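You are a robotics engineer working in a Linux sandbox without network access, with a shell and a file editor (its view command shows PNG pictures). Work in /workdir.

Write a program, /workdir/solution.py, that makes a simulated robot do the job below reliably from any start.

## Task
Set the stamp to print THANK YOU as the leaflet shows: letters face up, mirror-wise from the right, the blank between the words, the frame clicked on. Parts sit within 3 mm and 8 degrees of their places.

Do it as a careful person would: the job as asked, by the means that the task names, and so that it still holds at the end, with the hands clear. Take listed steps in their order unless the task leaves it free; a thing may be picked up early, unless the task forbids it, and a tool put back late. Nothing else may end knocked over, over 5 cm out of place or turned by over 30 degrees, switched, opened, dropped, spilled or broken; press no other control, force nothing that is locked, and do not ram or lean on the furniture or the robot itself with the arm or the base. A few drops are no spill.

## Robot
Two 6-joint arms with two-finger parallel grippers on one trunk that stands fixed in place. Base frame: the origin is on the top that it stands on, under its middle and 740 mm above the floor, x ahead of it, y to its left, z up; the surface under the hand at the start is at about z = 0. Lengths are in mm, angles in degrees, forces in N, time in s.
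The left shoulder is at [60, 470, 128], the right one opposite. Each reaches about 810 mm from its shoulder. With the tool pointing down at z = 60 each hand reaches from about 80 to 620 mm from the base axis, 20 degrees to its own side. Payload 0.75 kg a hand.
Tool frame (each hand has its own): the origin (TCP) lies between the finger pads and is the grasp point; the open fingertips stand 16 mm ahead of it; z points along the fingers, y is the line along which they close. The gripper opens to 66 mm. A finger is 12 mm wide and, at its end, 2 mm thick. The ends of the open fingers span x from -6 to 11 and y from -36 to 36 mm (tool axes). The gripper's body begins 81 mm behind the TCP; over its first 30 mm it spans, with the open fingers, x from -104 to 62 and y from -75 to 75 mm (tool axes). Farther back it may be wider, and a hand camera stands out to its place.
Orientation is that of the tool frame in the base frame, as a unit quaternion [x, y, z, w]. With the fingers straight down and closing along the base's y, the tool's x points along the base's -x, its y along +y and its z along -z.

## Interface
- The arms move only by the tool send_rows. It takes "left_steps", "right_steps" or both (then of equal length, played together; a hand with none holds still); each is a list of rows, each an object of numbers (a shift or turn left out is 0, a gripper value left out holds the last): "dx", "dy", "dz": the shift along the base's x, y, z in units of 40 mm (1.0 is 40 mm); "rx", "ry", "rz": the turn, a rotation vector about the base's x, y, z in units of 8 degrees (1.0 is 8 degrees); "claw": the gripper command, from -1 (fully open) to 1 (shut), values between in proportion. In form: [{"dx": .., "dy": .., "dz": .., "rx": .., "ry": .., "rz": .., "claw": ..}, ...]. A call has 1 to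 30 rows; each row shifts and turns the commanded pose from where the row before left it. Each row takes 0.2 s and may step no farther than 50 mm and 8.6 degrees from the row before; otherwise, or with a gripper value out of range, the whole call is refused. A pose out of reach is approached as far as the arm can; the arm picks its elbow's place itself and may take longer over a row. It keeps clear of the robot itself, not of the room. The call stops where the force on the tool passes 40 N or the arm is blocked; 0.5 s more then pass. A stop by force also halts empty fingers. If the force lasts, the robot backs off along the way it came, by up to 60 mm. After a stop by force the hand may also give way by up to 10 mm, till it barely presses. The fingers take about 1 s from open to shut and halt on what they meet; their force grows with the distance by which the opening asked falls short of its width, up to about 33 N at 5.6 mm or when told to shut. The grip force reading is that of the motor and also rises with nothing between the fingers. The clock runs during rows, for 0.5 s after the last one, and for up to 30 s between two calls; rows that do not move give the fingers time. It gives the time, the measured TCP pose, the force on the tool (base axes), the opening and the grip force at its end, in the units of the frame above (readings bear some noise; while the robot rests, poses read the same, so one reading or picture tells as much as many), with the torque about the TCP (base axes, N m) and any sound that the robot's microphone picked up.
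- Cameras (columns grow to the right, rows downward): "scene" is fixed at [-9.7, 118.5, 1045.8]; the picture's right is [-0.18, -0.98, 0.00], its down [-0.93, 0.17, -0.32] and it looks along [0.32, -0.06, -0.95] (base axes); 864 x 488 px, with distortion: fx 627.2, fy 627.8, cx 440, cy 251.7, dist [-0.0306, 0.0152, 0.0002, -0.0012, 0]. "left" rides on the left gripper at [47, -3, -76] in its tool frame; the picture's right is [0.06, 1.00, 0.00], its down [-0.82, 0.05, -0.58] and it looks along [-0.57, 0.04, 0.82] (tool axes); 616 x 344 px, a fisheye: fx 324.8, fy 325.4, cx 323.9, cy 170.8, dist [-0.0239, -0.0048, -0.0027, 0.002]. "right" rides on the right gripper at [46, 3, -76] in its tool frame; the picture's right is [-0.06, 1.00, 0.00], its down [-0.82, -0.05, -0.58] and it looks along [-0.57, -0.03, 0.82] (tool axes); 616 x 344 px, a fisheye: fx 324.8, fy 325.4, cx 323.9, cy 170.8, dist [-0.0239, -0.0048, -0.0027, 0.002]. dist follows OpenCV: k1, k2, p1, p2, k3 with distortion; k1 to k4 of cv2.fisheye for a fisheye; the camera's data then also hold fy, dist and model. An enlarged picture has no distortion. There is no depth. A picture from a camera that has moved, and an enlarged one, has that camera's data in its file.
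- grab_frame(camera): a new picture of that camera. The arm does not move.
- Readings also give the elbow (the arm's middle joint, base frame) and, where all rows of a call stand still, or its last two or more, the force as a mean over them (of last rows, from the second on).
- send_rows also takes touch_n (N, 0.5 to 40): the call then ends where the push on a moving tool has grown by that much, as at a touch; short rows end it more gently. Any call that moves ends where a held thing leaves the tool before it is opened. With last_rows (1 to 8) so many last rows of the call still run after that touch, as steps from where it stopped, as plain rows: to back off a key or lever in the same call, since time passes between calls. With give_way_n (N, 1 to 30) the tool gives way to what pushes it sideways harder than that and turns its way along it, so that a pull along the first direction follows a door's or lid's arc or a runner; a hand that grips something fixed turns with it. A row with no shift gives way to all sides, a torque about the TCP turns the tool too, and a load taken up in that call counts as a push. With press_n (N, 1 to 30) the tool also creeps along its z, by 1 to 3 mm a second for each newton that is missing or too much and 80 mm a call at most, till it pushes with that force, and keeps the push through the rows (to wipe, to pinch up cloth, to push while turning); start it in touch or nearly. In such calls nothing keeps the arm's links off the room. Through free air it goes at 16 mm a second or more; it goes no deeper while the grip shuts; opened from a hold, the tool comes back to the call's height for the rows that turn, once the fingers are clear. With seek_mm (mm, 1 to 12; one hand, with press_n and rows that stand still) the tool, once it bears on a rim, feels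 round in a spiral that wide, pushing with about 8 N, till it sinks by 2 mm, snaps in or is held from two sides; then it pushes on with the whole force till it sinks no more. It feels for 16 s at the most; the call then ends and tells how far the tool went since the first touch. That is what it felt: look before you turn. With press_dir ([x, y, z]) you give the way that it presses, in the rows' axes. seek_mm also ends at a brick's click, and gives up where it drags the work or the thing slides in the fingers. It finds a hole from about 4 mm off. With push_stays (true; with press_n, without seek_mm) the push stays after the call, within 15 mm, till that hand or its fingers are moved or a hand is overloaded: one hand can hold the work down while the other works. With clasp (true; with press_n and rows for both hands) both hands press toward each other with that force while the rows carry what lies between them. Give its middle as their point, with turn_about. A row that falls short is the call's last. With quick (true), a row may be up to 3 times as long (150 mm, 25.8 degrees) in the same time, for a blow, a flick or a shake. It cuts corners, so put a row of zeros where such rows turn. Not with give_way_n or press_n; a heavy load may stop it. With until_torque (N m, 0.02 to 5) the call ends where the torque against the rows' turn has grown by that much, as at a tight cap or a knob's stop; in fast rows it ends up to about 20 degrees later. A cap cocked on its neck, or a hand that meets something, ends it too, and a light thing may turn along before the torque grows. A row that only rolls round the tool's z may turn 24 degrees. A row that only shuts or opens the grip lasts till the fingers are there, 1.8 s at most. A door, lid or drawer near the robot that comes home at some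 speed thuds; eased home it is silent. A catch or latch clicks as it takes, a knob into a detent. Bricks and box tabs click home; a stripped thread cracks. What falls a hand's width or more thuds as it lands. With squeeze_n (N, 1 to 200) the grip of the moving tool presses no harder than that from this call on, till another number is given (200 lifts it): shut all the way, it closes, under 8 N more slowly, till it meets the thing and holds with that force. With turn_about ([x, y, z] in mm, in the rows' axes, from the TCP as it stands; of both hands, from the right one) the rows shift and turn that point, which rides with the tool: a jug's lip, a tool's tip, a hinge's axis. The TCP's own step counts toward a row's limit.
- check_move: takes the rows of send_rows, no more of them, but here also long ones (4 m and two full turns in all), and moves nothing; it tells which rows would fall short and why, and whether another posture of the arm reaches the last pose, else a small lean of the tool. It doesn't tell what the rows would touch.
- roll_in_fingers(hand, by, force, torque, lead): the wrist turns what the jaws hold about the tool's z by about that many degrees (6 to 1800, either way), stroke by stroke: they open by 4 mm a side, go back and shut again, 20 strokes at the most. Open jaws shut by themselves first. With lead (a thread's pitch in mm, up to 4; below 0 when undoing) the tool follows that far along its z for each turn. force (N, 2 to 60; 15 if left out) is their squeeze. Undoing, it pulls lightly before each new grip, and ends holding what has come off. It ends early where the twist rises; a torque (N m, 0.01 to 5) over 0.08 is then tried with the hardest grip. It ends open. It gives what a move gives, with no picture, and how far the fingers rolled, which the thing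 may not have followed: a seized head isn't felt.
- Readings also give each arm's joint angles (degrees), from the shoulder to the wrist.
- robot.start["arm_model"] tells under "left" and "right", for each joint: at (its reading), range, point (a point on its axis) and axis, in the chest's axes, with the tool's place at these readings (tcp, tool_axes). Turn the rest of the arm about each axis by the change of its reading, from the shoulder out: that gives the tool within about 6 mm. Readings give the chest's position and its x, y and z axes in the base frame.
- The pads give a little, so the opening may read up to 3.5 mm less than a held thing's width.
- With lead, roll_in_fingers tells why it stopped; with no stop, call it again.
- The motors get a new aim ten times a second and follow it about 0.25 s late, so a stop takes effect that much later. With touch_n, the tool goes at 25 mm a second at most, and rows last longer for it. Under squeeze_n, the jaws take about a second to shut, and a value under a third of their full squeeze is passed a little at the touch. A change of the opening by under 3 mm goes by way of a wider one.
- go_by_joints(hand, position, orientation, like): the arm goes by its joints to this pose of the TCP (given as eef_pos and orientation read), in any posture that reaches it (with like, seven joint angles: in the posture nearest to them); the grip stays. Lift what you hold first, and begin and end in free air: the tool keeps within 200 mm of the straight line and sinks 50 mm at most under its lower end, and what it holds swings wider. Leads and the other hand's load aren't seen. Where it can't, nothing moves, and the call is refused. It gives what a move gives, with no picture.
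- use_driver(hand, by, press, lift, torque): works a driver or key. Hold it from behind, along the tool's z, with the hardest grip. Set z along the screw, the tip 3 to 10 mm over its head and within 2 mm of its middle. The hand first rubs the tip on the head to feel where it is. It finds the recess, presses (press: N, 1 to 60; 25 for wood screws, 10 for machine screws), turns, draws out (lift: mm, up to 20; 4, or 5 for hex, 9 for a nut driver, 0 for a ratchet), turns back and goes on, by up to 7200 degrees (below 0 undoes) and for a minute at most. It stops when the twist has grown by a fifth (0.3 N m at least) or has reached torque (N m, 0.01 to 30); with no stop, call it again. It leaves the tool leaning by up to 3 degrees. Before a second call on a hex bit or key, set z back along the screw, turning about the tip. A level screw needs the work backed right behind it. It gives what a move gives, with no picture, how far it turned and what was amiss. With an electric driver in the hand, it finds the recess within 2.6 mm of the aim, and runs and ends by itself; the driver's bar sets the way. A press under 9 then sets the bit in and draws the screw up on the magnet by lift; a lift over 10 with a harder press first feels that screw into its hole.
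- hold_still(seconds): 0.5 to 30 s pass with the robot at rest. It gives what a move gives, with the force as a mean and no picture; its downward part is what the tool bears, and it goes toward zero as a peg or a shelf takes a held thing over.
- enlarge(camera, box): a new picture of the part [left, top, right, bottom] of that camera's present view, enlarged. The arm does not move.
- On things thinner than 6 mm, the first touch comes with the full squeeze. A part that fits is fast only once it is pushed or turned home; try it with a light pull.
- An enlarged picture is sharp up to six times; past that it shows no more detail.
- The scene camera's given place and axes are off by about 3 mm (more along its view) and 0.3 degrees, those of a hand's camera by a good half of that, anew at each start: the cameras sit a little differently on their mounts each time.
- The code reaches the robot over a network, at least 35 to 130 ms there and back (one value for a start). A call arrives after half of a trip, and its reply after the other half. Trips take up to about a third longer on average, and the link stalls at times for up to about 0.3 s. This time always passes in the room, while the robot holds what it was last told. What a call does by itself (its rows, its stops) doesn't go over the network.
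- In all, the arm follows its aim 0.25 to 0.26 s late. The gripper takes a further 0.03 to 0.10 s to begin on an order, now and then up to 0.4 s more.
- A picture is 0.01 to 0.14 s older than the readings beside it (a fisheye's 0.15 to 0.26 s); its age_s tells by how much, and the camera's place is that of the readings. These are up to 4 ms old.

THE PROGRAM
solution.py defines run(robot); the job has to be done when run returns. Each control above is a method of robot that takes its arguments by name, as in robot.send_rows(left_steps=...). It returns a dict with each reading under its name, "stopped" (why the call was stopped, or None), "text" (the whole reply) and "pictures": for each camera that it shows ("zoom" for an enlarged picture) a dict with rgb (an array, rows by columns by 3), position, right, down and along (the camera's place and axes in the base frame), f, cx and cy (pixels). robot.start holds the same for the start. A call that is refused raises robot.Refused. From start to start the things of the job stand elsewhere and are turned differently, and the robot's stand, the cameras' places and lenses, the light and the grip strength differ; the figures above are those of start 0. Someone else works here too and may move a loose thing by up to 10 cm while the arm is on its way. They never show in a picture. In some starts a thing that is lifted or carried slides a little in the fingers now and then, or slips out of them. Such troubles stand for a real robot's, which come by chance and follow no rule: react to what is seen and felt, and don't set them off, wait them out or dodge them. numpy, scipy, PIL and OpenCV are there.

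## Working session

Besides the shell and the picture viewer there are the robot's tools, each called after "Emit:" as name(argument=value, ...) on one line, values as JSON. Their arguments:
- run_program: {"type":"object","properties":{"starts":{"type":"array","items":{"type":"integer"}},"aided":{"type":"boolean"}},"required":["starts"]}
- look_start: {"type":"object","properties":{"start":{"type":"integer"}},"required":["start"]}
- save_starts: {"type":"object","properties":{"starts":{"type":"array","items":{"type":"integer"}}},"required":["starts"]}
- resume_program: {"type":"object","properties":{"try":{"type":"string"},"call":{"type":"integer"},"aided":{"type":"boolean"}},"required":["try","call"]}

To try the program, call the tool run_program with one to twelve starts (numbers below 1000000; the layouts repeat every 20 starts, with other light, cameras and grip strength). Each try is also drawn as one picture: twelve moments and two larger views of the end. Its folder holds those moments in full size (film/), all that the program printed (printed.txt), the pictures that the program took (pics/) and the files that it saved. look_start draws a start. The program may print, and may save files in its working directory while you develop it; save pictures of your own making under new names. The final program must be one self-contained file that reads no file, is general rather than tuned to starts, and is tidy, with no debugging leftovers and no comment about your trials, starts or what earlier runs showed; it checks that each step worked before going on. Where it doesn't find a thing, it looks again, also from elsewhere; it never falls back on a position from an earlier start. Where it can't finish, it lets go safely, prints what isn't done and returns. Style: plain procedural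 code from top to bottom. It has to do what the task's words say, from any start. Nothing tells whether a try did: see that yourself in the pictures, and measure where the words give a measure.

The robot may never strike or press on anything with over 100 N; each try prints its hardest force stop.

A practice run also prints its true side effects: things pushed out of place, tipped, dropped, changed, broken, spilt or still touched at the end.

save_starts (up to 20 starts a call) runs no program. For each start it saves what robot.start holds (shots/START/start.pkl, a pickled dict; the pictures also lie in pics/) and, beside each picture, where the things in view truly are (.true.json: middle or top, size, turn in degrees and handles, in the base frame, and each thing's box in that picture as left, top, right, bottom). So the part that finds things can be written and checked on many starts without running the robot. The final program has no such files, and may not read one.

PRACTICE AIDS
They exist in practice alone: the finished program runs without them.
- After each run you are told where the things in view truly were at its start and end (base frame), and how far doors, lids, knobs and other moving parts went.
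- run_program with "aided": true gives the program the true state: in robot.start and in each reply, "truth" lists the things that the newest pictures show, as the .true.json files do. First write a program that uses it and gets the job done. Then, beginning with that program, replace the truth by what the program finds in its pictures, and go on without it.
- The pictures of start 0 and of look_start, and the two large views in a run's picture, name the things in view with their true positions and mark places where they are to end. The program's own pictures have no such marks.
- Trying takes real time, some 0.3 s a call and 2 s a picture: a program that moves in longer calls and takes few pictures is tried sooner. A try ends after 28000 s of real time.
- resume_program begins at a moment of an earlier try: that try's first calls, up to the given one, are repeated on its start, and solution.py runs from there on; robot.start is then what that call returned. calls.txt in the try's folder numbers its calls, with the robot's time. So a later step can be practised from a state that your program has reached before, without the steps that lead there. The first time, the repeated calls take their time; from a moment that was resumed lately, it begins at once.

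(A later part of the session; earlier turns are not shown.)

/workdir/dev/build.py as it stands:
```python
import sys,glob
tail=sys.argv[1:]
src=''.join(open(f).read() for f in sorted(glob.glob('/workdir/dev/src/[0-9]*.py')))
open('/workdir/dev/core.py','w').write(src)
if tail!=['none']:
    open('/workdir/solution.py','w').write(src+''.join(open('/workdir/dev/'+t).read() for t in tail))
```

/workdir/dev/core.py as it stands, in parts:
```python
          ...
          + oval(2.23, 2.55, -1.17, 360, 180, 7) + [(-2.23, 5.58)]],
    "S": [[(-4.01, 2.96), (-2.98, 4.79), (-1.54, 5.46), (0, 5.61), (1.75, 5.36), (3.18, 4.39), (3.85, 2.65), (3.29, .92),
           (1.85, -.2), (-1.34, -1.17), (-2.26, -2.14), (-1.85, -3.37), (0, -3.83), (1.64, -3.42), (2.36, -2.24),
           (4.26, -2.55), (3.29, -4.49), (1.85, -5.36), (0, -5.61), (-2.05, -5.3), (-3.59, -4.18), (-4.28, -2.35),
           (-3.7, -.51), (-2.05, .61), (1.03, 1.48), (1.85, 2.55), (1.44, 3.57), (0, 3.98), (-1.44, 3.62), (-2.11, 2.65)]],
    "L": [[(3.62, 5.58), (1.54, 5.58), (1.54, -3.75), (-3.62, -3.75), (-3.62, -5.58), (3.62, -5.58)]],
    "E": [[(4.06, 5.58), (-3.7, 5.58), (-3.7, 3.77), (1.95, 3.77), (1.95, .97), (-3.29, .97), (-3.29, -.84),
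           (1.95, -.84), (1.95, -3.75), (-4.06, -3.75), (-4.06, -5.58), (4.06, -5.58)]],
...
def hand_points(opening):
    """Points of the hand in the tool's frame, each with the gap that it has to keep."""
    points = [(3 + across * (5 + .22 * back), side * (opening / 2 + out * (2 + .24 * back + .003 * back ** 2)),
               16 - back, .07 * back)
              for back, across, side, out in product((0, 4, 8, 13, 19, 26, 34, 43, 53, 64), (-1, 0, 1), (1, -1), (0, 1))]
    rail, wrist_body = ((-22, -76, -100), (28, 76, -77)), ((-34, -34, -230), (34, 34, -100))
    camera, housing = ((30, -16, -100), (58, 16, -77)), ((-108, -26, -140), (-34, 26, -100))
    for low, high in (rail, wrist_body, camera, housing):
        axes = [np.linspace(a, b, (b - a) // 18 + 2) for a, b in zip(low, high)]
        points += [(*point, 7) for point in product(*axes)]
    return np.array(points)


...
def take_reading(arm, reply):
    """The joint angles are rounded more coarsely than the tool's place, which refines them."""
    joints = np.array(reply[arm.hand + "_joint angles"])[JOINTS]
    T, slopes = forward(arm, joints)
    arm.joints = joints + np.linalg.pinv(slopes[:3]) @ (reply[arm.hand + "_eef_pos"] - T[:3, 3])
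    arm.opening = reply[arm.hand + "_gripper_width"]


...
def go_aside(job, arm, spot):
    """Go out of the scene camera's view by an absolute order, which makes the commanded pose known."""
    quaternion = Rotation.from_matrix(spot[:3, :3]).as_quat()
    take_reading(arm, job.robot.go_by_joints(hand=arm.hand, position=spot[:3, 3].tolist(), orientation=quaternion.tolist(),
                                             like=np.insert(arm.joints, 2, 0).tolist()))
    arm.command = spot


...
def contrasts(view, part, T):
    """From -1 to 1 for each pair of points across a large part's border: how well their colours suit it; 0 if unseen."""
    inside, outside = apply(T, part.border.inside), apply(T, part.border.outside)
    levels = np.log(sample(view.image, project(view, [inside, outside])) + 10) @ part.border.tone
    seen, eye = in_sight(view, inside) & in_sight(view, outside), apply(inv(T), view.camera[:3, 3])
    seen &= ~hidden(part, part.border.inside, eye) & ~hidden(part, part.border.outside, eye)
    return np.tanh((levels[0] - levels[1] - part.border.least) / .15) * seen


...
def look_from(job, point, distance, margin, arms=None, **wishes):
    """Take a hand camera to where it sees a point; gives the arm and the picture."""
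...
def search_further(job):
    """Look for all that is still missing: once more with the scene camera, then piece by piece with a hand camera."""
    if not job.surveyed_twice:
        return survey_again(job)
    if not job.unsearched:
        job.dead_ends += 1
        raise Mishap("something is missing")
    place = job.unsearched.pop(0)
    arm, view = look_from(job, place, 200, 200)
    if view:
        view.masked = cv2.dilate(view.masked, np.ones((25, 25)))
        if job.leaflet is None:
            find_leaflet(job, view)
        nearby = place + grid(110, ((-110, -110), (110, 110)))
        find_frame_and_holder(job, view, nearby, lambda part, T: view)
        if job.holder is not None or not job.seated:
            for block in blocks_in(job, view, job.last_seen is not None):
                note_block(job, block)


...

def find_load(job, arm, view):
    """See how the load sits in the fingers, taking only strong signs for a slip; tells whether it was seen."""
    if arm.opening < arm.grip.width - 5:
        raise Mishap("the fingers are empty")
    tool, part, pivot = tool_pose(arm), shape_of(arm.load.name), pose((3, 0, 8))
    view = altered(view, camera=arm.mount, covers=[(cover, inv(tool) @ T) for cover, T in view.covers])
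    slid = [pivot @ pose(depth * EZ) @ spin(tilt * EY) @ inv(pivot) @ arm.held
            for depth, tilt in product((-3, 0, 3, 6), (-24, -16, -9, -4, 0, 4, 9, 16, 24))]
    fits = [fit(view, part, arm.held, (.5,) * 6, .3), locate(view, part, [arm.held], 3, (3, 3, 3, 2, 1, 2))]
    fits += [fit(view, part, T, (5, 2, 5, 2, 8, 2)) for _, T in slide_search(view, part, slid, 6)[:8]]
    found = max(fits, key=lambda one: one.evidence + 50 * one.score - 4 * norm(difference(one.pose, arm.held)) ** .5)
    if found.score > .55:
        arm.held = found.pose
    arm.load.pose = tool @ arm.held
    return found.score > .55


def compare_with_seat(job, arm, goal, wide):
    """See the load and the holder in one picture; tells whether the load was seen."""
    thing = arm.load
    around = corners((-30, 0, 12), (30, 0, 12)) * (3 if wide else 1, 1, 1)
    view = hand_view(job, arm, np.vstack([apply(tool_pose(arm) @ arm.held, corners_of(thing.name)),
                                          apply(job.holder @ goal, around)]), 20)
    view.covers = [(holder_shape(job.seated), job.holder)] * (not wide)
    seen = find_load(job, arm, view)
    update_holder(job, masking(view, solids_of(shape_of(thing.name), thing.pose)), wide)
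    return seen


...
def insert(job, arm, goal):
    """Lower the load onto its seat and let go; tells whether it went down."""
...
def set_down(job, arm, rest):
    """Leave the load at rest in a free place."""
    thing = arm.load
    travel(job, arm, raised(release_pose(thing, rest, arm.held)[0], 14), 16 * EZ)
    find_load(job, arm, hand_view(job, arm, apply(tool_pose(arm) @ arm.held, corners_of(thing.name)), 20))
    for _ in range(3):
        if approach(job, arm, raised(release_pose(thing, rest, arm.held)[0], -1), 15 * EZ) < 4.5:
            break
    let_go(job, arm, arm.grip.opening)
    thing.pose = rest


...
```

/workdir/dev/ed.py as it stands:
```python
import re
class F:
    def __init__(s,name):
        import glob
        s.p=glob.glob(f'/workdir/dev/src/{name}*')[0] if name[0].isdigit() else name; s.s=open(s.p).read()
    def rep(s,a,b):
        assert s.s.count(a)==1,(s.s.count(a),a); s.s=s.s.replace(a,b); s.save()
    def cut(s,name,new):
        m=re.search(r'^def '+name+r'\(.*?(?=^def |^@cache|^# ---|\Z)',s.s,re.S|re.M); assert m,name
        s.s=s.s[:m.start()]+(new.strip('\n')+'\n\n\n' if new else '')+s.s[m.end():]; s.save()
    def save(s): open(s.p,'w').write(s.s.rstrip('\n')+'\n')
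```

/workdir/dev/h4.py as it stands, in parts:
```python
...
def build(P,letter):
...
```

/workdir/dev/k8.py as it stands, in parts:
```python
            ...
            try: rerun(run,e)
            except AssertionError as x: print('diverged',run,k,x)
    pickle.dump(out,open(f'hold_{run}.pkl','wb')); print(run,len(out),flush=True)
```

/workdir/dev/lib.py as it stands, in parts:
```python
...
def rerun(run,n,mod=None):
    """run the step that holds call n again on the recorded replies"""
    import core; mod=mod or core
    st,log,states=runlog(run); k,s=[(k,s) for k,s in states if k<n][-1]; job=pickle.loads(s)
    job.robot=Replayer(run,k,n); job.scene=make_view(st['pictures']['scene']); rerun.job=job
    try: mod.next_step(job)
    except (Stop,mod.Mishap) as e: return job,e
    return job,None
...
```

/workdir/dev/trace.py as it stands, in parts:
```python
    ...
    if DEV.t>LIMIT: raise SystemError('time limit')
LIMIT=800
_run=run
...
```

```bash
cd /workdir; export OMP_NUM_THREADS=1 OPENBLAS_NUM_THREADS=1; python - <<'E'
import sys; sys.path.insert(0,'dev')
from ed import F
f=F('20')
a=f.s.index('    "S": [['); b=f.s.index('    "L": [[')
f.s=f.s[:a]+'''    "S": [[(-4.01, 2.96), (-2.98, 4.79), (-1.54, 5.46), (0, 5.61), (1.75, 5.36), (3.18, 4.39), (3.85, 2.65),
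           (3.29, .92), (1.85, -.2), (-1.34, -1.17), (-2.26, -2.14), (-1.85, -3.37), (0, -3.83), (1.64, -3.42),
           (2.36, -2.24), (4.26, -2.55), (3.29, -4.49), (1.85, -5.36), (0, -5.61), (-2.05, -5.3), (-3.59, -4.18),
           (-4.28, -2.35), (-3.7, -.51), (-2.05, .61), (1.03, 1.48), (1.85, 2.55), (1.44, 3.57), (0, 3.98),
           (-1.44, 3.62), (-2.11, 2.65)]],
'''+f.s[b:]; f.save()
f.rep('''    points = [(3 + across * (5 + .22 * back), side * (opening / 2 + out * (2 + .24 * back + .003 * back ** 2)),
               16 - back, .07 * back)
              for back, across, side, out in product((0, 4, 8, 13, 19, 26, 34, 43, 53, 64), (-1, 0, 1), (1, -1), (0, 1))]
''','''    points = []
    for back, across, side, outer in product((0, 4, 8, 13, 19, 26, 34, 43, 53, 64), (-1, 0, 1), (1, -1), (0, 1)):
        half_width, thickness = 5 + .22 * back, 2 + .24 * back + .003 * back ** 2
        points.append((3 + across * half_width, side * (opening / 2 + outer * thickness), 16 - back, .07 * back))
''')
f=F('40')
f.rep('''    take_reading(arm, job.robot.go_by_joints(hand=arm.hand, position=spot[:3, 3].tolist(), orientation=quaternion.tolist(),
                                             like=np.insert(arm.joints, 2, 0).tolist()))
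''','''    reply = job.robot.go_by_joints(hand=arm.hand, position=spot[:3, 3].tolist(), orientation=quaternion.tolist(),
                                   like=np.insert(arm.joints, 2, 0).tolist())
    take_reading(arm, reply)
''')
f=F('50')
f.rep('''"""From -1 to 1 for each pair of points across a large part's border: how well their colours suit it; 0 if unseen."""''','''"""How well each pair of points across a large part's border suits it in colour: -1 to 1, and 0 if unseen."""''')
f=F('70')
f.rep("def find_load(job, arm, view):","def find_load(arm, view):")
f.rep("seen = find_load(job, arm, view)","seen = find_load(arm, view)")
f.rep("    find_load(job, arm, hand_view","    find_load(arm, hand_view")
f.rep("    arm, view = look_from(job, place, 200, 200)\n","    view = look_from(job, place, 200, 200)[1]\n")
f=F('dev/build.py')
f.rep("src=''.join(open(f).read() for f in sorted(glob.glob('/workdir/dev/src/[0-9]*.py')))","src='\\n\\n\\n'.join(open(f).read().strip('\\n') for f in sorted(glob.glob('/workdir/dev/src/[0-9]*.py')))+'\\n'")
f=F('dev/trace.py'); f.rep("LIMIT=800","LIMIT=1100")
E
python dev/build.py trace.py; python dev/lint.py; rm -rf dev/src_v6; cp -r dev/src dev/src_v6
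python - <<'E'
import sys; sys.path.insert(0,'dev')
from lib import *
import time
for run,n in (('013_start30',60),('013_start30',87),('013_start39',50),('013_start39',175),('013_start31',240)):
    t=time.time()
    try: job,e=rerun(run,n); print(run,n,repr(e),job.seated,round(time.time()-t,1))
    except AssertionError as e: print(run,n,'diverged',e)
E
```

```text
unused local search_further T
unused local search_further part
['------------------------- poses\n\ndef pose(place=(0, 0, 0)', '-------- looking with the hands\n\ndef look_from(job, point', '------------ handling the parts\n\ndef grasp(job, arm, thin']
triple blank [] 1846 lines
013_start30 60 Stop() ('T',) 0.3
013_start30 87 Stop() ('T', 'H') 10.3
013_start39 50 None ('T',) 0.8
013_start39 175 None ('T', 'H', 'A', 'N', 'K') 7.6
013_start31 240 None ('T', 'H', 'A', 'N', 'K', 'blank', 'Y', 'O', 'U', 'frame') 4.8
```

Emit:
run_program(starts=[40,41,42,43,44,45,46,47,48,49,50,51], aided=true)

```text
start 40: the program ran to its end; ended at 622 s after 296 calls; force stops 0; side effects: none; picture: runs/014_start40/film.png
truly, at the start (base frame, mm): letter holder middle [239.0, -110.0, 25.0], turned -7.0 degrees; letter t block middle [463.0, -369.0, 15.0], turned -177.0 degrees; letter h block middle [311.0, 344.0, 15.0], turned 133.0 degrees; letter a block middle [433.0, -15.0, 24.0], turned -4.0 degrees; letter n block middle [317.0, 85.0, 24.0], turned -31.0 degrees; letter k block middle [356.0, -318.0, 24.0], turned -60.0 degrees; blank spacer block middle [280.0, 16.0, 22.0], turned -100.0 degrees; letter y block middle [482.0, -88.0, 7.0], turned 157.0 degrees; letter o block middle [459.0, 20.0, 24.0], turned 100.0 degrees; letter u block middle [237.0, 192.0, 24.0], turned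 -34.0 degrees; retaining frame middle [385.0, -25.0, 20.0], turned -90.0 degrees; letter s block middle [275.0, 235.0, 24.0], turned -99.0 degrees; letter l block middle [340.0, -235.0, 24.0], turned 94.0 degrees; stamp project board middle [340.0, -25.0, 9.0], turned -90.0 degrees; letter e block middle [275.0, -285.0, 24.0], turned -84.0 degrees; stamp leaflet middle [618.0, -96.0, 133.0], turned -89.0 degrees
truly, at the end (base frame, mm): letter holder middle [238.0, -110.0, 25.0], turned -8.0 degrees; letter t block middle [314.0, -112.0, 38.0], turned -8.0 degrees; letter h block middle [295.0, -110.0, 38.0], turned -8.0 degrees; letter a block middle [277.0, -107.0, 38.0], turned -8.0 degrees; letter n block middle [259.0, -105.0, 38.0], turned -8.0 degrees; letter k block middle [240.0, -102.0, 38.0], turned -8.0 degrees; blank spacer block middle [221.0, -100.0, 36.0], turned 172.0 degrees; letter y block middle [203.0, -97.0, 38.0], turned -8.0 degrees; letter o block middle [184.0, -95.0, 38.0], turned 172.0 degrees; letter u block middle [165.0, -92.0, 38.0], turned -8.0 degrees; retaining frame middle [240.0, -102.0, 38.0], turned 172.0 degrees; teal t-shirt middle [360.0, -528.0, 36.0], its own corners (two of the hem, then the upper outer ends) [[355.0, -449.0, 5.0], [363.0, -521.0, 5.0], [261.0, -577.0, 5.0], [436.0, -473.0, 5.0]], the middle of its top edge [336.0, -612.0, 9.0], 20% lying open; shirt basket middle [350.0, -525.0, 25.0], turned -180.0 degrees; letter e block middle [275.0, -285.0, 24.0], turned -84.0 degrees; letter s block middle [275.0, 235.0, 24.0], turned -99.0 degrees; letter l block middle [340.0, -235.0, 24.0], turned 94.0 degrees
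Looking again: there is no way to grip the block
The stamp is set to THANK YOU and the frame is clicked on.
time 622.4 calls 296 cpu 181

start 41: the program ran to its end; ended at 415 s after 206 calls; force stops 0; side effects: none; picture: runs/014_start41/film.png
truly, at the start (base frame, mm): letter holder middle [192.0, 35.0, 23.0], turned 21.0 degrees; letter t block middle [159.0, -288.0, 15.0], turned -122.0 degrees; letter h block middle [299.0, 152.0, 24.0], turned -168.0 degrees; letter a block middle [149.0, -72.0, 15.0], turned 24.0 degrees; letter n block middle [374.0, 156.0, 24.0], turned 142.0 degrees; letter k block middle [429.0, -238.0, 24.0], turned 175.0 degrees; blank spacer block middle [228.0, 226.0, 22.0], turned 43.0 degrees; letter y block middle [281.0, -117.0, 24.0], turned 171.0 degrees; letter o block middle [234.0, -185.0, 24.0], turned -62.0 degrees; letter u block middle [417.0, 241.0, 24.0], turned -129.0 degrees; retaining frame middle [385.0, -25.0, 20.0], turned -90.0 degrees; letter s block middle [275.0, 235.0, 24.0], turned -99.0 degrees; stamp project board middle [340.0, -25.0, 9.0], turned -90.0 degrees; letter l block middle [340.0, -235.0, 24.0], turned 94.0 degrees; letter e block middle [275.0, -285.0, 24.0], turned -84.0 degrees; stamp leaflet middle [601.0, 71.0, 133.0], turned -92.0 degrees
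truly, at the end (base frame, mm): letter holder middle [192.0, 36.0, 23.0], turned 21.0 degrees; letter t block middle [257.0, 71.0, 40.0], turned 21.0 degrees; letter h block middle [240.0, 64.0, 39.0], turned 22.0 degrees; letter a block middle [223.0, 57.0, 38.0], turned 21.0 degrees; letter n block middle [205.0, 50.0, 37.0], turned 21.0 degrees; letter k block middle [188.0, 43.0, 35.0], turned 21.0 degrees; blank spacer block middle [171.0, 37.0, 33.0], turned -159.0 degrees; letter y block middle [153.0, 30.0, 33.0], turned 21.0 degrees; letter o block middle [135.0, 23.0, 32.0], turned -159.0 degrees; letter u block middle [118.0, 16.0, 31.0], turned 21.0 degrees; retaining frame middle [188.0, 44.0, 36.0], turned -159.0 degrees; teal t-shirt middle [360.0, -528.0, 36.0], its own corners (two of the hem, then the upper outer ends) [[355.0, -449.0, 5.0], [363.0, -521.0, 5.0], [261.0, -577.0, 5.0], [436.0, -473.0, 5.0]], the middle of its top edge [336.0, -612.0, 9.0], 20% lying open; shirt basket middle [350.0, -525.0, 25.0], turned -180.0 degrees; letter e block middle [275.0, -285.0, 24.0], turned -84.0 degrees; letter s block middle [275.0, 235.0, 24.0], turned -99.0 degrees; letter l block middle [340.0, -235.0, 24.0], turned 94.0 degrees
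The stamp is set to THANK YOU and the frame is clicked on.
time 414.9 calls 206 cpu 102

start 42: the program ran to its end; ended at 479 s after 232 calls; force stops 0; side effects: none; picture: runs/014_start42/film.png
truly, at the start (base frame, mm): letter holder middle [233.0, -55.0, 25.0], turned 18.0 degrees; letter t block middle [243.0, -249.0, 24.0], turned -97.0 degrees; letter h block middle [340.0, 226.0, 24.0], turned 66.0 degrees; letter a block middle [238.0, -160.0, 24.0], turned 171.0 degrees; letter n block middle [173.0, 78.0, 7.0], turned -35.0 degrees; letter k block middle [314.0, -379.0, 15.0], turned -148.0 degrees; blank spacer block middle [236.0, 323.0, 13.0], turned -130.0 degrees; letter y block middle [296.0, -162.0, 24.0], turned 30.0 degrees; letter o block middle [431.0, -198.0, 24.0], turned -109.0 degrees; letter u block middle [360.0, 131.0, 24.0], turned -6.0 degrees; retaining frame middle [385.0, -25.0, 20.0], turned -90.0 degrees; letter s block middle [275.0, 235.0, 24.0], turned -99.0 degrees; letter l block middle [340.0, -235.0, 24.0], turned 94.0 degrees; stamp project board middle [340.0, -25.0, 9.0], turned -90.0 degrees; letter e block middle [275.0, -285.0, 24.0], turned -84.0 degrees; stamp leaflet middle [609.0, -88.0, 133.0], turned -88.0 degrees
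truly, at the end (base frame, mm): letter holder middle [232.0, -54.0, 25.0], turned 18.0 degrees; letter t block middle [301.0, -24.0, 38.0], turned 18.0 degrees; letter h block middle [283.0, -30.0, 38.0], turned 18.0 degrees; letter a block middle [265.0, -35.0, 38.0], turned 18.0 degrees; letter n block middle [247.0, -41.0, 38.0], turned 18.0 degrees; letter k block middle [230.0, -47.0, 38.0], turned 18.0 degrees; blank spacer block middle [212.0, -53.0, 36.0], turned -162.0 degrees; letter y block middle [194.0, -58.0, 38.0], turned 18.0 degrees; letter o block middle [176.0, -64.0, 38.0], turned -162.0 degrees; letter u block middle [158.0, -70.0, 38.0], turned 18.0 degrees; retaining frame middle [230.0, -47.0, 38.0], turned -162.0 degrees; teal t-shirt middle [358.0, -528.0, 36.0], its own corners (two of the hem, then the upper outer ends) [[353.0, -449.0, 5.0], [361.0, -521.0, 5.0], [259.0, -577.0, 5.0], [435.0, -473.0, 5.0]], the middle of its top edge [335.0, -612.0, 9.0], 20% lying open; shirt basket middle [348.0, -525.0, 25.0], turned -180.0 degrees; letter e block middle [275.0, -285.0, 24.0], turned -84.0 degrees; letter s block middle [275.0, 235.0, 24.0], turned -99.0 degrees; letter l block middle [340.0, -235.0, 24.0], turned 94.0 degrees
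The stamp is set to THANK YOU and the frame is clicked on.
time 478.5 calls 232 cpu 128

start 43: the program ran to its end; ended at 759 s after 319 calls; force stops 1, the hardest at 47 N; side effects: none; picture: runs/014_start43/film.png
truly, at the start (base frame, mm): letter holder middle [243.0, 44.0, 25.0], turned 170.0 degrees; letter t block middle [383.0, -297.0, 24.0], turned -45.0 degrees; letter h block middle [192.0, -54.0, 7.0], turned 52.0 degrees; letter a block middle [379.0, -227.0, 24.0], turned -177.0 degrees; letter n block middle [412.0, 94.0, 24.0], turned 43.0 degrees; blank spacer block middle [376.0, 239.0, 22.0], turned -118.0 degrees; letter y block middle [168.0, 170.0, 15.0], turned -128.0 degrees; letter o block middle [183.0, -218.0, 10.0], turned -93.0 degrees; letter u block middle [228.0, -136.0, 24.0], turned -125.0 degrees; retaining frame middle [389.0, -36.0, 20.0], turned -90.0 degrees; letter s block middle [277.0, 223.0, 24.0], turned -99.0 degrees; stamp project board middle [344.0, -37.0, 9.0], turned -90.0 degrees; letter l block middle [345.0, -247.0, 24.0], turned 94.0 degrees; letter e block middle [281.0, -297.0, 24.0], turned -84.0 degrees; stamp leaflet middle [587.0, -19.0, 133.0], turned -92.0 degrees
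truly, at the end (base frame, mm): letter holder middle [258.0, 53.0, 25.0], turned -146.0 degrees; letter t block middle [200.0, 4.0, 38.0], turned -146.0 degrees; letter h block middle [215.0, 15.0, 38.0], turned -146.0 degrees; letter a block middle [231.0, 25.0, 38.0], turned -146.0 degrees; letter n block middle [247.0, 35.0, 38.0], turned 34.0 degrees; letter k block middle [263.0, 46.0, 38.0], turned -146.0 degrees; blank spacer block middle [278.0, 56.0, 36.0], turned 34.0 degrees; letter y block middle [294.0, 67.0, 38.0], turned -146.0 degrees; letter o block middle [309.0, 77.0, 38.0], turned -146.0 degrees; letter u block middle [325.0, 88.0, 38.0], turned -146.0 degrees; retaining frame middle [262.0, 46.0, 38.0], turned -146.0 degrees; teal t-shirt middle [360.0, -528.0, 36.0], its own corners (two of the hem, then the upper outer ends) [[355.0, -449.0, 5.0], [363.0, -521.0, 5.0], [261.0, -577.0, 5.0], [436.0, -473.0, 5.0]], the middle of its top edge [336.0, -612.0, 9.0], 20% lying open; shirt basket middle [350.0, -525.0, 25.0], turned -180.0 degrees; letter e block middle [281.0, -297.0, 24.0], turned -84.0 degrees; letter l block middle [345.0, -246.0, 24.0], turned 94.0 degrees; letter s block middle [277.0, 223.0, 24.0], turned -99.0 degrees
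Looking again: stopped in row 2 (right hand): the force on the tool passed its limit at 47 N (the readings are from after the stop); the commanded pose is now the measured one
Looking again: the O is not where it was
The stamp is set to THANK YOU and the frame is clicked on.
time 759.0 calls 319 cpu 303

start 44: the program ran to its end; ended at 525 s after 250 calls; force stops 0; side effects: none; picture: runs/014_start44/film.png
truly, at the start (base frame, mm): letter holder middle [282.0, -25.0, 25.0], turned -90.0 degrees; letter t block middle [88.0, -111.0, 15.0], turned -133.0 degrees; letter h block middle [392.0, 157.0, 24.0], turned -157.0 degrees; letter a block middle [377.0, -182.0, 24.0], turned 171.0 degrees; letter n block middle [177.0, 215.0, 15.0], turned 122.0 degrees; letter k block middle [448.0, -222.0, 24.0], turned 164.0 degrees; blank spacer block middle [187.0, -75.0, 13.0], turned 134.0 degrees; letter y block middle [182.0, 42.0, 10.0], turned 90.0 degrees; letter o block middle [449.0, -155.0, 24.0], turned -166.0 degrees; letter u block middle [360.0, 308.0, 15.0], turned 33.0 degrees; retaining frame middle [385.0, -25.0, 20.0], turned -90.0 degrees; stamp project board middle [340.0, -25.0, 9.0], turned -90.0 degrees; letter s block middle [275.0, 235.0, 24.0], turned -99.0 degrees; letter l block middle [340.0, -235.0, 24.0], turned 94.0 degrees; letter e block middle [275.0, -285.0, 24.0], turned -84.0 degrees; stamp leaflet middle [608.0, -91.0, 133.0], turned -92.0 degrees
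truly, at the end (base frame, mm): letter holder middle [282.0, -25.0, 25.0], turned -90.0 degrees; letter t block middle [290.0, -100.0, 38.0], turned -90.0 degrees; letter h block middle [290.0, -81.0, 38.0], turned -90.0 degrees; letter a block middle [290.0, -62.0, 38.0], turned -90.0 degrees; letter n block middle [290.0, -43.0, 38.0], turned 89.0 degrees; letter k block middle [290.0, -24.0, 38.0], turned -90.0 degrees; blank spacer block middle [290.0, -5.0, 36.0], turned 90.0 degrees; letter y block middle [290.0, 13.0, 38.0], turned -89.0 degrees; letter o block middle [290.0, 32.0, 38.0], turned -90.0 degrees; letter u block middle [290.0, 51.0, 38.0], turned -90.0 degrees; retaining frame middle [290.0, -25.0, 38.0], turned -90.0 degrees; teal t-shirt middle [360.0, -528.0, 36.0], its own corners (two of the hem, then the upper outer ends) [[355.0, -449.0, 5.0], [363.0, -521.0, 5.0], [261.0, -577.0, 5.0], [436.0, -473.0, 5.0]], the middle of its top edge [336.0, -612.0, 9.0], 20% lying open; shirt basket middle [350.0, -525.0, 25.0], turned -180.0 degrees; letter e block middle [275.0, -285.0, 24.0], turned -84.0 degrees; letter s block middle [275.0, 235.0, 24.0], turned -99.0 degrees; letter l block middle [340.0, -235.0, 24.0], turned 94.0 degrees
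The stamp is set to THANK YOU and the frame is clicked on.
time 525.1 calls 250 cpu 124

start 45: the program ran to its end; ended at 569 s after 262 calls; force stops 0; side effects: none; picture: runs/014_start45/film.png
truly, at the start (base frame, mm): letter holder middle [222.0, -100.0, 25.0], turned -11.0 degrees; letter t block middle [326.0, -364.0, 15.0], turned 69.0 degrees; letter h block middle [381.0, 109.0, 24.0], turned 101.0 degrees; letter a block middle [425.0, -374.0, 15.0], turned 13.0 degrees; letter n block middle [295.0, 180.0, 24.0], turned 147.0 degrees; letter k block middle [221.0, -198.0, 24.0], turned 105.0 degrees; blank spacer block middle [149.0, -16.0, 13.0], turned -160.0 degrees; letter y block middle [451.0, 131.0, 24.0], turned 144.0 degrees; letter o block middle [226.0, 132.0, 24.0], turned -143.0 degrees; letter u block middle [251.0, 171.0, 24.0], turned -100.0 degrees; retaining frame middle [385.0, -25.0, 20.0], turned -90.0 degrees; letter s block middle [275.0, 235.0, 24.0], turned -99.0 degrees; stamp project board middle [340.0, -25.0, 9.0], turned -90.0 degrees; letter l block middle [340.0, -235.0, 24.0], turned 94.0 degrees; letter e block middle [275.0, -285.0, 24.0], turned -84.0 degrees; stamp leaflet middle [609.0, -114.0, 133.0], turned -94.0 degrees
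truly, at the end (base frame, mm): letter holder middle [221.0, -100.0, 25.0], turned -12.0 degrees; letter t block middle [296.0, -107.0, 38.0], turned -12.0 degrees; letter h block middle [278.0, -104.0, 38.0], turned -11.0 degrees; letter a block middle [259.0, -100.0, 38.0], turned -11.0 degrees; letter n block middle [241.0, -96.0, 38.0], turned 168.0 degrees; letter k block middle [222.0, -92.0, 38.0], turned -12.0 degrees; blank spacer block middle [204.0, -88.0, 36.0], turned -12.0 degrees; letter y block middle [186.0, -84.0, 38.0], turned -12.0 degrees; letter o block middle [167.0, -81.0, 38.0], turned 168.0 degrees; letter u block middle [149.0, -76.0, 38.0], turned -12.0 degrees; retaining frame middle [223.0, -92.0, 38.0], turned 168.0 degrees; teal t-shirt middle [360.0, -528.0, 36.0], its own corners (two of the hem, then the upper outer ends) [[355.0, -449.0, 5.0], [363.0, -521.0, 5.0], [261.0, -577.0, 5.0], [436.0, -473.0, 5.0]], the middle of its top edge [336.0, -612.0, 9.0], 20% lying open; shirt basket middle [350.0, -525.0, 25.0], turned -180.0 degrees; letter e block middle [275.0, -285.0, 24.0], turned -84.0 degrees; letter s block middle [275.0, 235.0, 24.0], turned -99.0 degrees; letter l block middle [340.0, -235.0, 24.0], turned 94.0 degrees
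The stamp is set to THANK YOU and the frame is clicked on.
time 569.4 calls 262 cpu 195

start 46: the program ran to its end; ended at 390 s after 211 calls; force stops 0; side effects: none; picture: runs/014_start46/film.png
truly, at the start (base frame, mm): letter holder middle [282.0, -25.0, 25.0], turned -90.0 degrees; letter t block middle [161.0, -58.0, 15.0], turned -11.0 degrees; letter h block middle [123.0, 84.0, 15.0], turned 177.0 degrees; letter a block middle [452.0, -189.0, 24.0], turned -117.0 degrees; letter n block middle [450.0, 97.0, 24.0], turned -163.0 degrees; letter k block middle [339.0, -196.0, 24.0], turned 110.0 degrees; blank spacer block middle [370.0, 306.0, 13.0], turned -90.0 degrees; letter y block middle [151.0, -5.0, 15.0], turned -156.0 degrees; letter o block middle [317.0, -305.0, 24.0], turned -29.0 degrees; letter u block middle [111.0, -9.0, 15.0], turned -147.0 degrees; retaining frame middle [385.0, -25.0, 20.0], turned -90.0 degrees; letter s block middle [275.0, 235.0, 24.0], turned -99.0 degrees; letter l block middle [340.0, -235.0, 24.0], turned 94.0 degrees; stamp project board middle [340.0, -25.0, 9.0], turned -90.0 degrees; letter e block middle [275.0, -285.0, 24.0], turned -84.0 degrees; stamp leaflet middle [590.0, 82.0, 133.0], turned -93.0 degrees
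truly, at the end (base frame, mm): letter holder middle [281.0, -25.0, 25.0], turned -90.0 degrees; letter t block middle [289.0, -100.0, 38.0], turned -90.0 degrees; letter h block middle [289.0, -82.0, 38.0], turned -90.0 degrees; letter a block middle [289.0, -63.0, 38.0], turned -90.0 degrees; letter n block middle [289.0, -43.0, 38.0], turned 90.0 degrees; letter k block middle [289.0, -25.0, 38.0], turned -90.0 degrees; blank spacer block middle [289.0, -6.0, 36.0], turned -91.0 degrees; letter y block middle [290.0, 13.0, 38.0], turned -90.0 degrees; letter o block middle [289.0, 31.0, 38.0], turned -90.0 degrees; letter u block middle [290.0, 50.0, 38.0], turned -90.0 degrees; retaining frame middle [289.0, -25.0, 38.0], turned 90.0 degrees; teal t-shirt middle [359.0, -528.0, 36.0], its own corners (two of the hem, then the upper outer ends) [[355.0, -449.0, 5.0], [363.0, -521.0, 5.0], [261.0, -577.0, 5.0], [436.0, -473.0, 5.0]], the middle of its top edge [336.0, -612.0, 9.0], 20% lying open; shirt basket middle [350.0, -525.0, 25.0], turned -180.0 degrees; letter e block middle [275.0, -285.0, 24.0], turned -84.0 degrees; letter s block middle [275.0, 235.0, 24.0], turned -99.0 degrees; letter l block middle [340.0, -235.0, 24.0], turned 94.0 degrees
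The stamp is set to THANK YOU and the frame is clicked on.
time 389.5 calls 211 cpu 89

start 47: the program ran to its end; ended at 728 s after 308 calls; force stops 0; side effects: none; picture: runs/014_start47/film.png
truly, at the start (base frame, mm): letter holder middle [194.0, -63.0, 23.0], turned -172.0 degrees; letter t block middle [414.0, -360.0, 15.0], turned -151.0 degrees; letter h block middle [232.0, 175.0, 24.0], turned -27.0 degrees; letter a block middle [301.0, -203.0, 24.0], turned -102.0 degrees; letter n block middle [379.0, 167.0, 24.0], turned 21.0 degrees; letter k block middle [454.0, -73.0, 24.0], turned 157.0 degrees; blank spacer block middle [415.0, 327.0, 10.0], turned 158.0 degrees; letter y block middle [192.0, 52.0, 15.0], turned 3.0 degrees; letter o block middle [430.0, -135.0, 24.0], turned -37.0 degrees; letter u block middle [179.0, 238.0, 10.0], turned 61.0 degrees; retaining frame middle [385.0, -25.0, 20.0], turned -90.0 degrees; letter s block middle [275.0, 235.0, 24.0], turned -99.0 degrees; stamp project board middle [340.0, -25.0, 9.0], turned -90.0 degrees; letter l block middle [340.0, -235.0, 24.0], turned 94.0 degrees; stamp leaflet middle [589.0, -77.0, 133.0], turned -88.0 degrees; letter e block middle [275.0, -285.0, 24.0], turned -84.0 degrees
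truly, at the end (base frame, mm): letter holder middle [193.0, -64.0, 23.0], turned -172.0 degrees; letter t block middle [119.0, -83.0, 31.0], turned -172.0 degrees; letter h block middle [137.0, -80.0, 32.0], turned -172.0 degrees; letter a block middle [156.0, -78.0, 33.0], turned -172.0 degrees; letter n block middle [174.0, -75.0, 34.0], turned 8.0 degrees; letter k block middle [193.0, -72.0, 36.0], turned -172.0 degrees; blank spacer block middle [212.0, -70.0, 35.0], turned 8.0 degrees; letter y block middle [230.0, -67.0, 38.0], turned -172.0 degrees; letter o block middle [249.0, -64.0, 39.0], turned 8.0 degrees; letter u block middle [267.0, -62.0, 41.0], turned -172.0 degrees; retaining frame middle [193.0, -72.0, 36.0], turned -172.0 degrees; teal t-shirt middle [360.0, -528.0, 36.0], its own corners (two of the hem, then the upper outer ends) [[355.0, -449.0, 5.0], [363.0, -521.0, 5.0], [261.0, -577.0, 5.0], [436.0, -473.0, 5.0]], the middle of its top edge [336.0, -612.0, 9.0], 20% lying open; shirt basket middle [350.0, -525.0, 25.0], turned -180.0 degrees; letter e block middle [275.0, -285.0, 24.0], turned -84.0 degrees; letter l block middle [340.0, -235.0, 24.0], turned 94.0 degrees; letter s block middle [275.0, 235.0, 24.0], turned -99.0 degrees
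The stamp is set to THANK YOU and the frame is clicked on.
time 727.6 calls 308 cpu 246

start 48: the program ran to its end; ended at 431 s after 216 calls; force stops 0; side effects: none; picture: runs/014_start48/film.png
truly, at the start (base frame, mm): letter holder middle [203.0, -56.0, 24.0], turned -148.0 degrees; letter t block middle [447.0, -195.0, 24.0], turned -158.0 degrees; letter h block middle [222.0, 180.0, 24.0], turned -144.0 degrees; letter a block middle [423.0, -328.0, 24.0], turned 152.0 degrees; letter n block middle [306.0, 316.0, 15.0], turned 166.0 degrees; letter k block middle [382.0, -365.0, 15.0], turned 139.0 degrees; blank spacer block middle [74.0, 206.0, 13.0], turned -26.0 degrees; letter y block middle [355.0, 145.0, 24.0], turned -58.0 degrees; letter o block middle [418.0, -260.0, 24.0], turned -162.0 degrees; letter u block middle [443.0, 188.0, 24.0], turned 125.0 degrees; retaining frame middle [385.0, -25.0, 20.0], turned -90.0 degrees; letter s block middle [275.0, 235.0, 24.0], turned -99.0 degrees; stamp project board middle [340.0, -25.0, 9.0], turned -90.0 degrees; letter l block middle [340.0, -235.0, 24.0], turned 94.0 degrees; letter e block middle [275.0, -285.0, 24.0], turned -84.0 degrees; stamp leaflet middle [623.0, 7.0, 133.0], turned -90.0 degrees
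truly, at the end (base frame, mm): letter holder middle [202.0, -56.0, 24.0], turned -147.0 degrees; letter t block middle [142.0, -103.0, 32.0], turned -148.0 degrees; letter h block middle [158.0, -93.0, 33.0], turned -147.0 degrees; letter a block middle [174.0, -83.0, 34.0], turned -147.0 degrees; letter n block middle [190.0, -73.0, 35.0], turned -147.0 degrees; letter k block middle [206.0, -63.0, 37.0], turned -147.0 degrees; blank spacer block middle [222.0, -53.0, 36.0], turned -147.0 degrees; letter y block middle [237.0, -42.0, 39.0], turned -148.0 degrees; letter o block middle [253.0, -32.0, 40.0], turned -148.0 degrees; letter u block middle [269.0, -22.0, 41.0], turned -148.0 degrees; retaining frame middle [206.0, -63.0, 37.0], turned 33.0 degrees; teal t-shirt middle [360.0, -528.0, 36.0], its own corners (two of the hem, then the upper outer ends) [[355.0, -449.0, 5.0], [363.0, -521.0, 5.0], [261.0, -577.0, 5.0], [436.0, -473.0, 5.0]], the middle of its top edge [336.0, -612.0, 9.0], 20% lying open; shirt basket middle [350.0, -525.0, 25.0], turned -180.0 degrees; letter e block middle [275.0, -285.0, 24.0], turned -84.0 degrees; letter s block middle [275.0, 235.0, 24.0], turned -99.0 degrees; letter l block middle [340.0, -235.0, 24.0], turned 94.0 degrees
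The stamp is set to THANK YOU and the frame is clicked on.
time 431.0 calls 216 cpu 103

start 49: the program ran to its end; ended at 436 s after 228 calls; force stops 0; side effects: none; picture: runs/014_start49/film.png
truly, at the start (base frame, mm): letter holder middle [282.0, -25.0, 25.0], turned -90.0 degrees; letter t block middle [431.0, 37.0, 24.0], turned -165.0 degrees; letter h block middle [379.0, 209.0, 24.0], turned -21.0 degrees; letter a block middle [154.0, -87.0, 15.0], turned 119.0 degrees; letter n block middle [210.0, 193.0, 15.0], turned 13.0 degrees; letter k block middle [450.0, -90.0, 24.0], turned 49.0 degrees; blank spacer block middle [413.0, 318.0, 13.0], turned 54.0 degrees; letter y block middle [156.0, 150.0, 15.0], turned 18.0 degrees; letter o block middle [114.0, -85.0, 15.0], turned -106.0 degrees; letter u block middle [209.0, 236.0, 15.0], turned -175.0 degrees; retaining frame middle [385.0, -25.0, 20.0], turned -90.0 degrees; letter s block middle [275.0, 235.0, 24.0], turned -99.0 degrees; stamp project board middle [340.0, -25.0, 9.0], turned -90.0 degrees; letter l block middle [340.0, -235.0, 24.0], turned 94.0 degrees; letter e block middle [275.0, -285.0, 24.0], turned -84.0 degrees; stamp leaflet middle [592.0, -60.0, 133.0], turned -92.0 degrees
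truly, at the end (base frame, mm): letter holder middle [281.0, -24.0, 25.0], turned -90.0 degrees; letter t block middle [289.0, -100.0, 38.0], turned -90.0 degrees; letter h block middle [289.0, -81.0, 38.0], turned -89.0 degrees; letter a block middle [290.0, -62.0, 38.0], turned -90.0 degrees; letter n block middle [290.0, -43.0, 38.0], turned -90.0 degrees; letter k block middle [290.0, -24.0, 38.0], turned -90.0 degrees; blank spacer block middle [289.0, -6.0, 36.0], turned -90.0 degrees; letter y block middle [289.0, 13.0, 38.0], turned -90.0 degrees; letter o block middle [289.0, 32.0, 38.0], turned -90.0 degrees; letter u block middle [290.0, 51.0, 38.0], turned -90.0 degrees; retaining frame middle [289.0, -24.0, 38.0], turned -90.0 degrees; teal t-shirt middle [360.0, -528.0, 36.0], its own corners (two of the hem, then the upper outer ends) [[355.0, -449.0, 5.0], [363.0, -521.0, 5.0], [261.0, -577.0, 5.0], [436.0, -473.0, 5.0]], the middle of its top edge [336.0, -612.0, 9.0], 20% lying open; shirt basket middle [350.0, -525.0, 25.0], turned -180.0 degrees; letter e block middle [275.0, -285.0, 24.0], turned -84.0 degrees; letter s block middle [275.0, 235.0, 24.0], turned -99.0 degrees; letter l block middle [340.0, -235.0, 24.0], turned 94.0 degrees
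The stamp is set to THANK YOU and the frame is clicked on.
time 435.9 calls 228 cpu 109

start 50: the program ran to its end; ended at 512 s after 256 calls; force stops 0; side effects: none; picture: runs/014_start50/film.png
truly, at the start (base frame, mm): letter holder middle [282.0, -25.0, 25.0], turned -90.0 degrees; letter t block middle [357.0, -371.0, 15.0], turned -127.0 degrees; letter h block middle [211.0, 39.0, 15.0], turned -172.0 degrees; letter a block middle [186.0, -149.0, 7.0], turned 84.0 degrees; letter n block middle [227.0, 171.0, 24.0], turned 143.0 degrees; letter k block middle [424.0, -286.0, 24.0], turned 101.0 degrees; blank spacer block middle [413.0, 126.0, 22.0], turned 173.0 degrees; letter y block middle [148.0, -20.0, 15.0], turned -93.0 degrees; letter o block middle [135.0, 53.0, 15.0], turned -165.0 degrees; letter u block middle [337.0, 301.0, 15.0], turned 75.0 degrees; retaining frame middle [385.0, -25.0, 20.0], turned -90.0 degrees; stamp project board middle [340.0, -25.0, 9.0], turned -90.0 degrees; letter s block middle [275.0, 235.0, 24.0], turned -99.0 degrees; letter l block middle [340.0, -235.0, 24.0], turned 94.0 degrees; stamp leaflet middle [607.0, -5.0, 133.0], turned -84.0 degrees; letter e block middle [275.0, -285.0, 24.0], turned -84.0 degrees
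truly, at the end (base frame, mm): letter holder middle [282.0, -25.0, 25.0], turned -90.0 degrees; letter t block middle [290.0, -100.0, 38.0], turned -90.0 degrees; letter h block middle [290.0, -81.0, 38.0], turned -89.0 degrees; letter a block middle [289.0, -63.0, 38.0], turned -90.0 degrees; letter n block middle [290.0, -44.0, 38.0], turned -90.0 degrees; letter k block middle [289.0, -25.0, 38.0], turned -90.0 degrees; blank spacer block middle [290.0, -6.0, 36.0], turned 89.0 degrees; letter y block middle [289.0, 13.0, 38.0], turned -91.0 degrees; letter o block middle [290.0, 32.0, 38.0], turned -90.0 degrees; letter u block middle [289.0, 50.0, 38.0], turned -90.0 degrees; retaining frame middle [290.0, -25.0, 38.0], turned -90.0 degrees; teal t-shirt middle [359.0, -528.0, 36.0], its own corners (two of the hem, then the upper outer ends) [[355.0, -449.0, 5.0], [363.0, -521.0, 5.0], [261.0, -577.0, 5.0], [436.0, -473.0, 5.0]], the middle of its top edge [336.0, -612.0, 9.0], 20% lying open; shirt basket middle [350.0, -525.0, 25.0], turned -180.0 degrees; letter e block middle [275.0, -285.0, 24.0], turned -84.0 degrees; letter s block middle [275.0, 235.0, 24.0], turned -99.0 degrees; letter l block middle [340.0, -235.0, 24.0], turned 94.0 degrees
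Looking again: the blank is not where it was
The stamp is set to THANK YOU and the frame is clicked on.
time 511.5 calls 256 cpu 137

start 51: the program ran to its end; ended at 521 s after 253 calls; force stops 0; side effects: none; picture: runs/014_start51/film.png
truly, at the start (base frame, mm): letter holder middle [283.0, -10.0, 25.0], turned -90.0 degrees; letter t block middle [451.0, 118.0, 24.0], turned -12.0 degrees; letter h block middle [426.0, 288.0, 24.0], turned -62.0 degrees; letter a block middle [135.0, 10.0, 15.0], turned 73.0 degrees; letter n block middle [393.0, 254.0, 24.0], turned 89.0 degrees; letter k block middle [115.0, -203.0, 15.0], turned 65.0 degrees; blank spacer block middle [199.0, 123.0, 7.0], turned 115.0 degrees; letter y block middle [244.0, -147.0, 24.0], turned 177.0 degrees; letter o block middle [190.0, 36.0, 7.0], turned 162.0 degrees; letter u block middle [432.0, 230.0, 24.0], turned -176.0 degrees; retaining frame middle [386.0, -11.0, 20.0], turned -90.0 degrees; stamp project board middle [341.0, -10.0, 9.0], turned -90.0 degrees; letter s block middle [279.0, 250.0, 24.0], turned -99.0 degrees; letter l block middle [340.0, -220.0, 24.0], turned 94.0 degrees; letter e block middle [274.0, -270.0, 24.0], turned -84.0 degrees; stamp leaflet middle [588.0, -73.0, 133.0], turned -91.0 degrees
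truly, at the end (base frame, mm): letter holder middle [283.0, -10.0, 25.0], turned -90.0 degrees; letter t block middle [291.0, -85.0, 38.0], turned -90.0 degrees; letter h block middle [290.0, -66.0, 38.0], turned -91.0 degrees; letter a block middle [291.0, -48.0, 38.0], turned -90.0 degrees; letter n block middle [291.0, -29.0, 38.0], turned 90.0 degrees; letter k block middle [291.0, -10.0, 38.0], turned -90.0 degrees; blank spacer block middle [291.0, 9.0, 36.0], turned 90.0 degrees; letter y block middle [291.0, 27.0, 38.0], turned -90.0 degrees; letter o block middle [292.0, 47.0, 38.0], turned -91.0 degrees; letter u block middle [291.0, 66.0, 38.0], turned -90.0 degrees; retaining frame middle [291.0, -10.0, 38.0], turned -90.0 degrees; teal t-shirt middle [359.0, -528.0, 36.0], its own corners (two of the hem, then the upper outer ends) [[355.0, -449.0, 5.0], [363.0, -521.0, 5.0], [261.0, -577.0, 5.0], [436.0, -473.0, 5.0]], the middle of its top edge [336.0, -612.0, 9.0], 20% lying open; shirt basket middle [350.0, -525.0, 25.0], turned -180.0 degrees; letter e block middle [274.0, -270.0, 24.0], turned -84.0 degrees; letter s block middle [279.0, 250.0, 24.0], turned -99.0 degrees; letter l block middle [340.0, -220.0, 24.0], turned 94.0 degrees
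The stamp is set to THANK YOU and the frame is clicked on.
time 520.9 calls 253 cpu 133
```

```bash
cd /workdir && python dev/stats.py 014 2>&1 | tail -40 && ls runs | tail -15
```

```text
40 T3/4 >H H2/3 A3/4 >N N2/3 K2/3 b1/2 ? MISHAP ? >Y >Y Y3/3 O2/3 U6/7 f1/2 snap
41 T1/2 H2/3 A1/2 N1/2 K2/3 b1/2 Y1/2 O1/2 U1/2 f1/2 snap
42 T2/2 H1/2 A1/2 ? ? >N N1/2 K2/3 b1/2 Y1/2 O1/2 U3/4 f2/3 conf[ 0.5  0.4  2.2 -0.1 -0.8  0. ] snap
43 T1/2 ? ? ? >H H1/2 A1/2 N1/2 K1/2 b2/3 Y1/2 STOP MISHAP >O MISHAP S O1/2 U1/2 f2/3 snap
44 T1/2 H3/3 A3/4 N1/2 K2/3 b1/2 >N >N Y1/2 O3/4 U1/2 f4/4 snap
45 T2/3 >H H2/3 A2/3 N4/4 S ? K1/2 S S S S S S S S b2/2 Y2/3 O1/2 U1/2 f1/2 snap
46 T3/4 H1/2 A1/2 N1/2 K1/2 b1/2 Y3/4 O1/2 U1/2 f3/3 conf[ 0.8  0.2  3.5  0.3 -0.7  0.3] snap
47 T2/3 H2/3 A1/2 N1/2 K2/4 ? ? ? ? ? S S S S ? >b >b b1/2 Y1/2 O2/3 >U >N U2/3 f2/3 snap
48 T2/3 H1/2 A3/3 N4/3 K2/2 b2/2 Y3/3 O2/2 U1/2 f2/2 snap
49 T1/2 H1/2 A3/3 N1/2 K1/2 b1/2 Y7/6 O2/3 U3/4 f4/4 snap
50 T2/3 H2/3 ? ? >A A1/2 N2/3 K1/2 MISHAP b1/2 Y1/2 O4/6 U3/4 f3/3 snap
51 T1/2 H2/3 A3/3 N3/3 K1/2 ? >b b1/2 Y1/2 ? >O >O O6/6 U1/2 f2/3 snap
013_start37
013_start38
013_start39
014_start40
014_start41
014_start42
014_start43
014_start44
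014_start45
014_start46
014_start47
014_start48
014_start49
014_start50
014_start51
```

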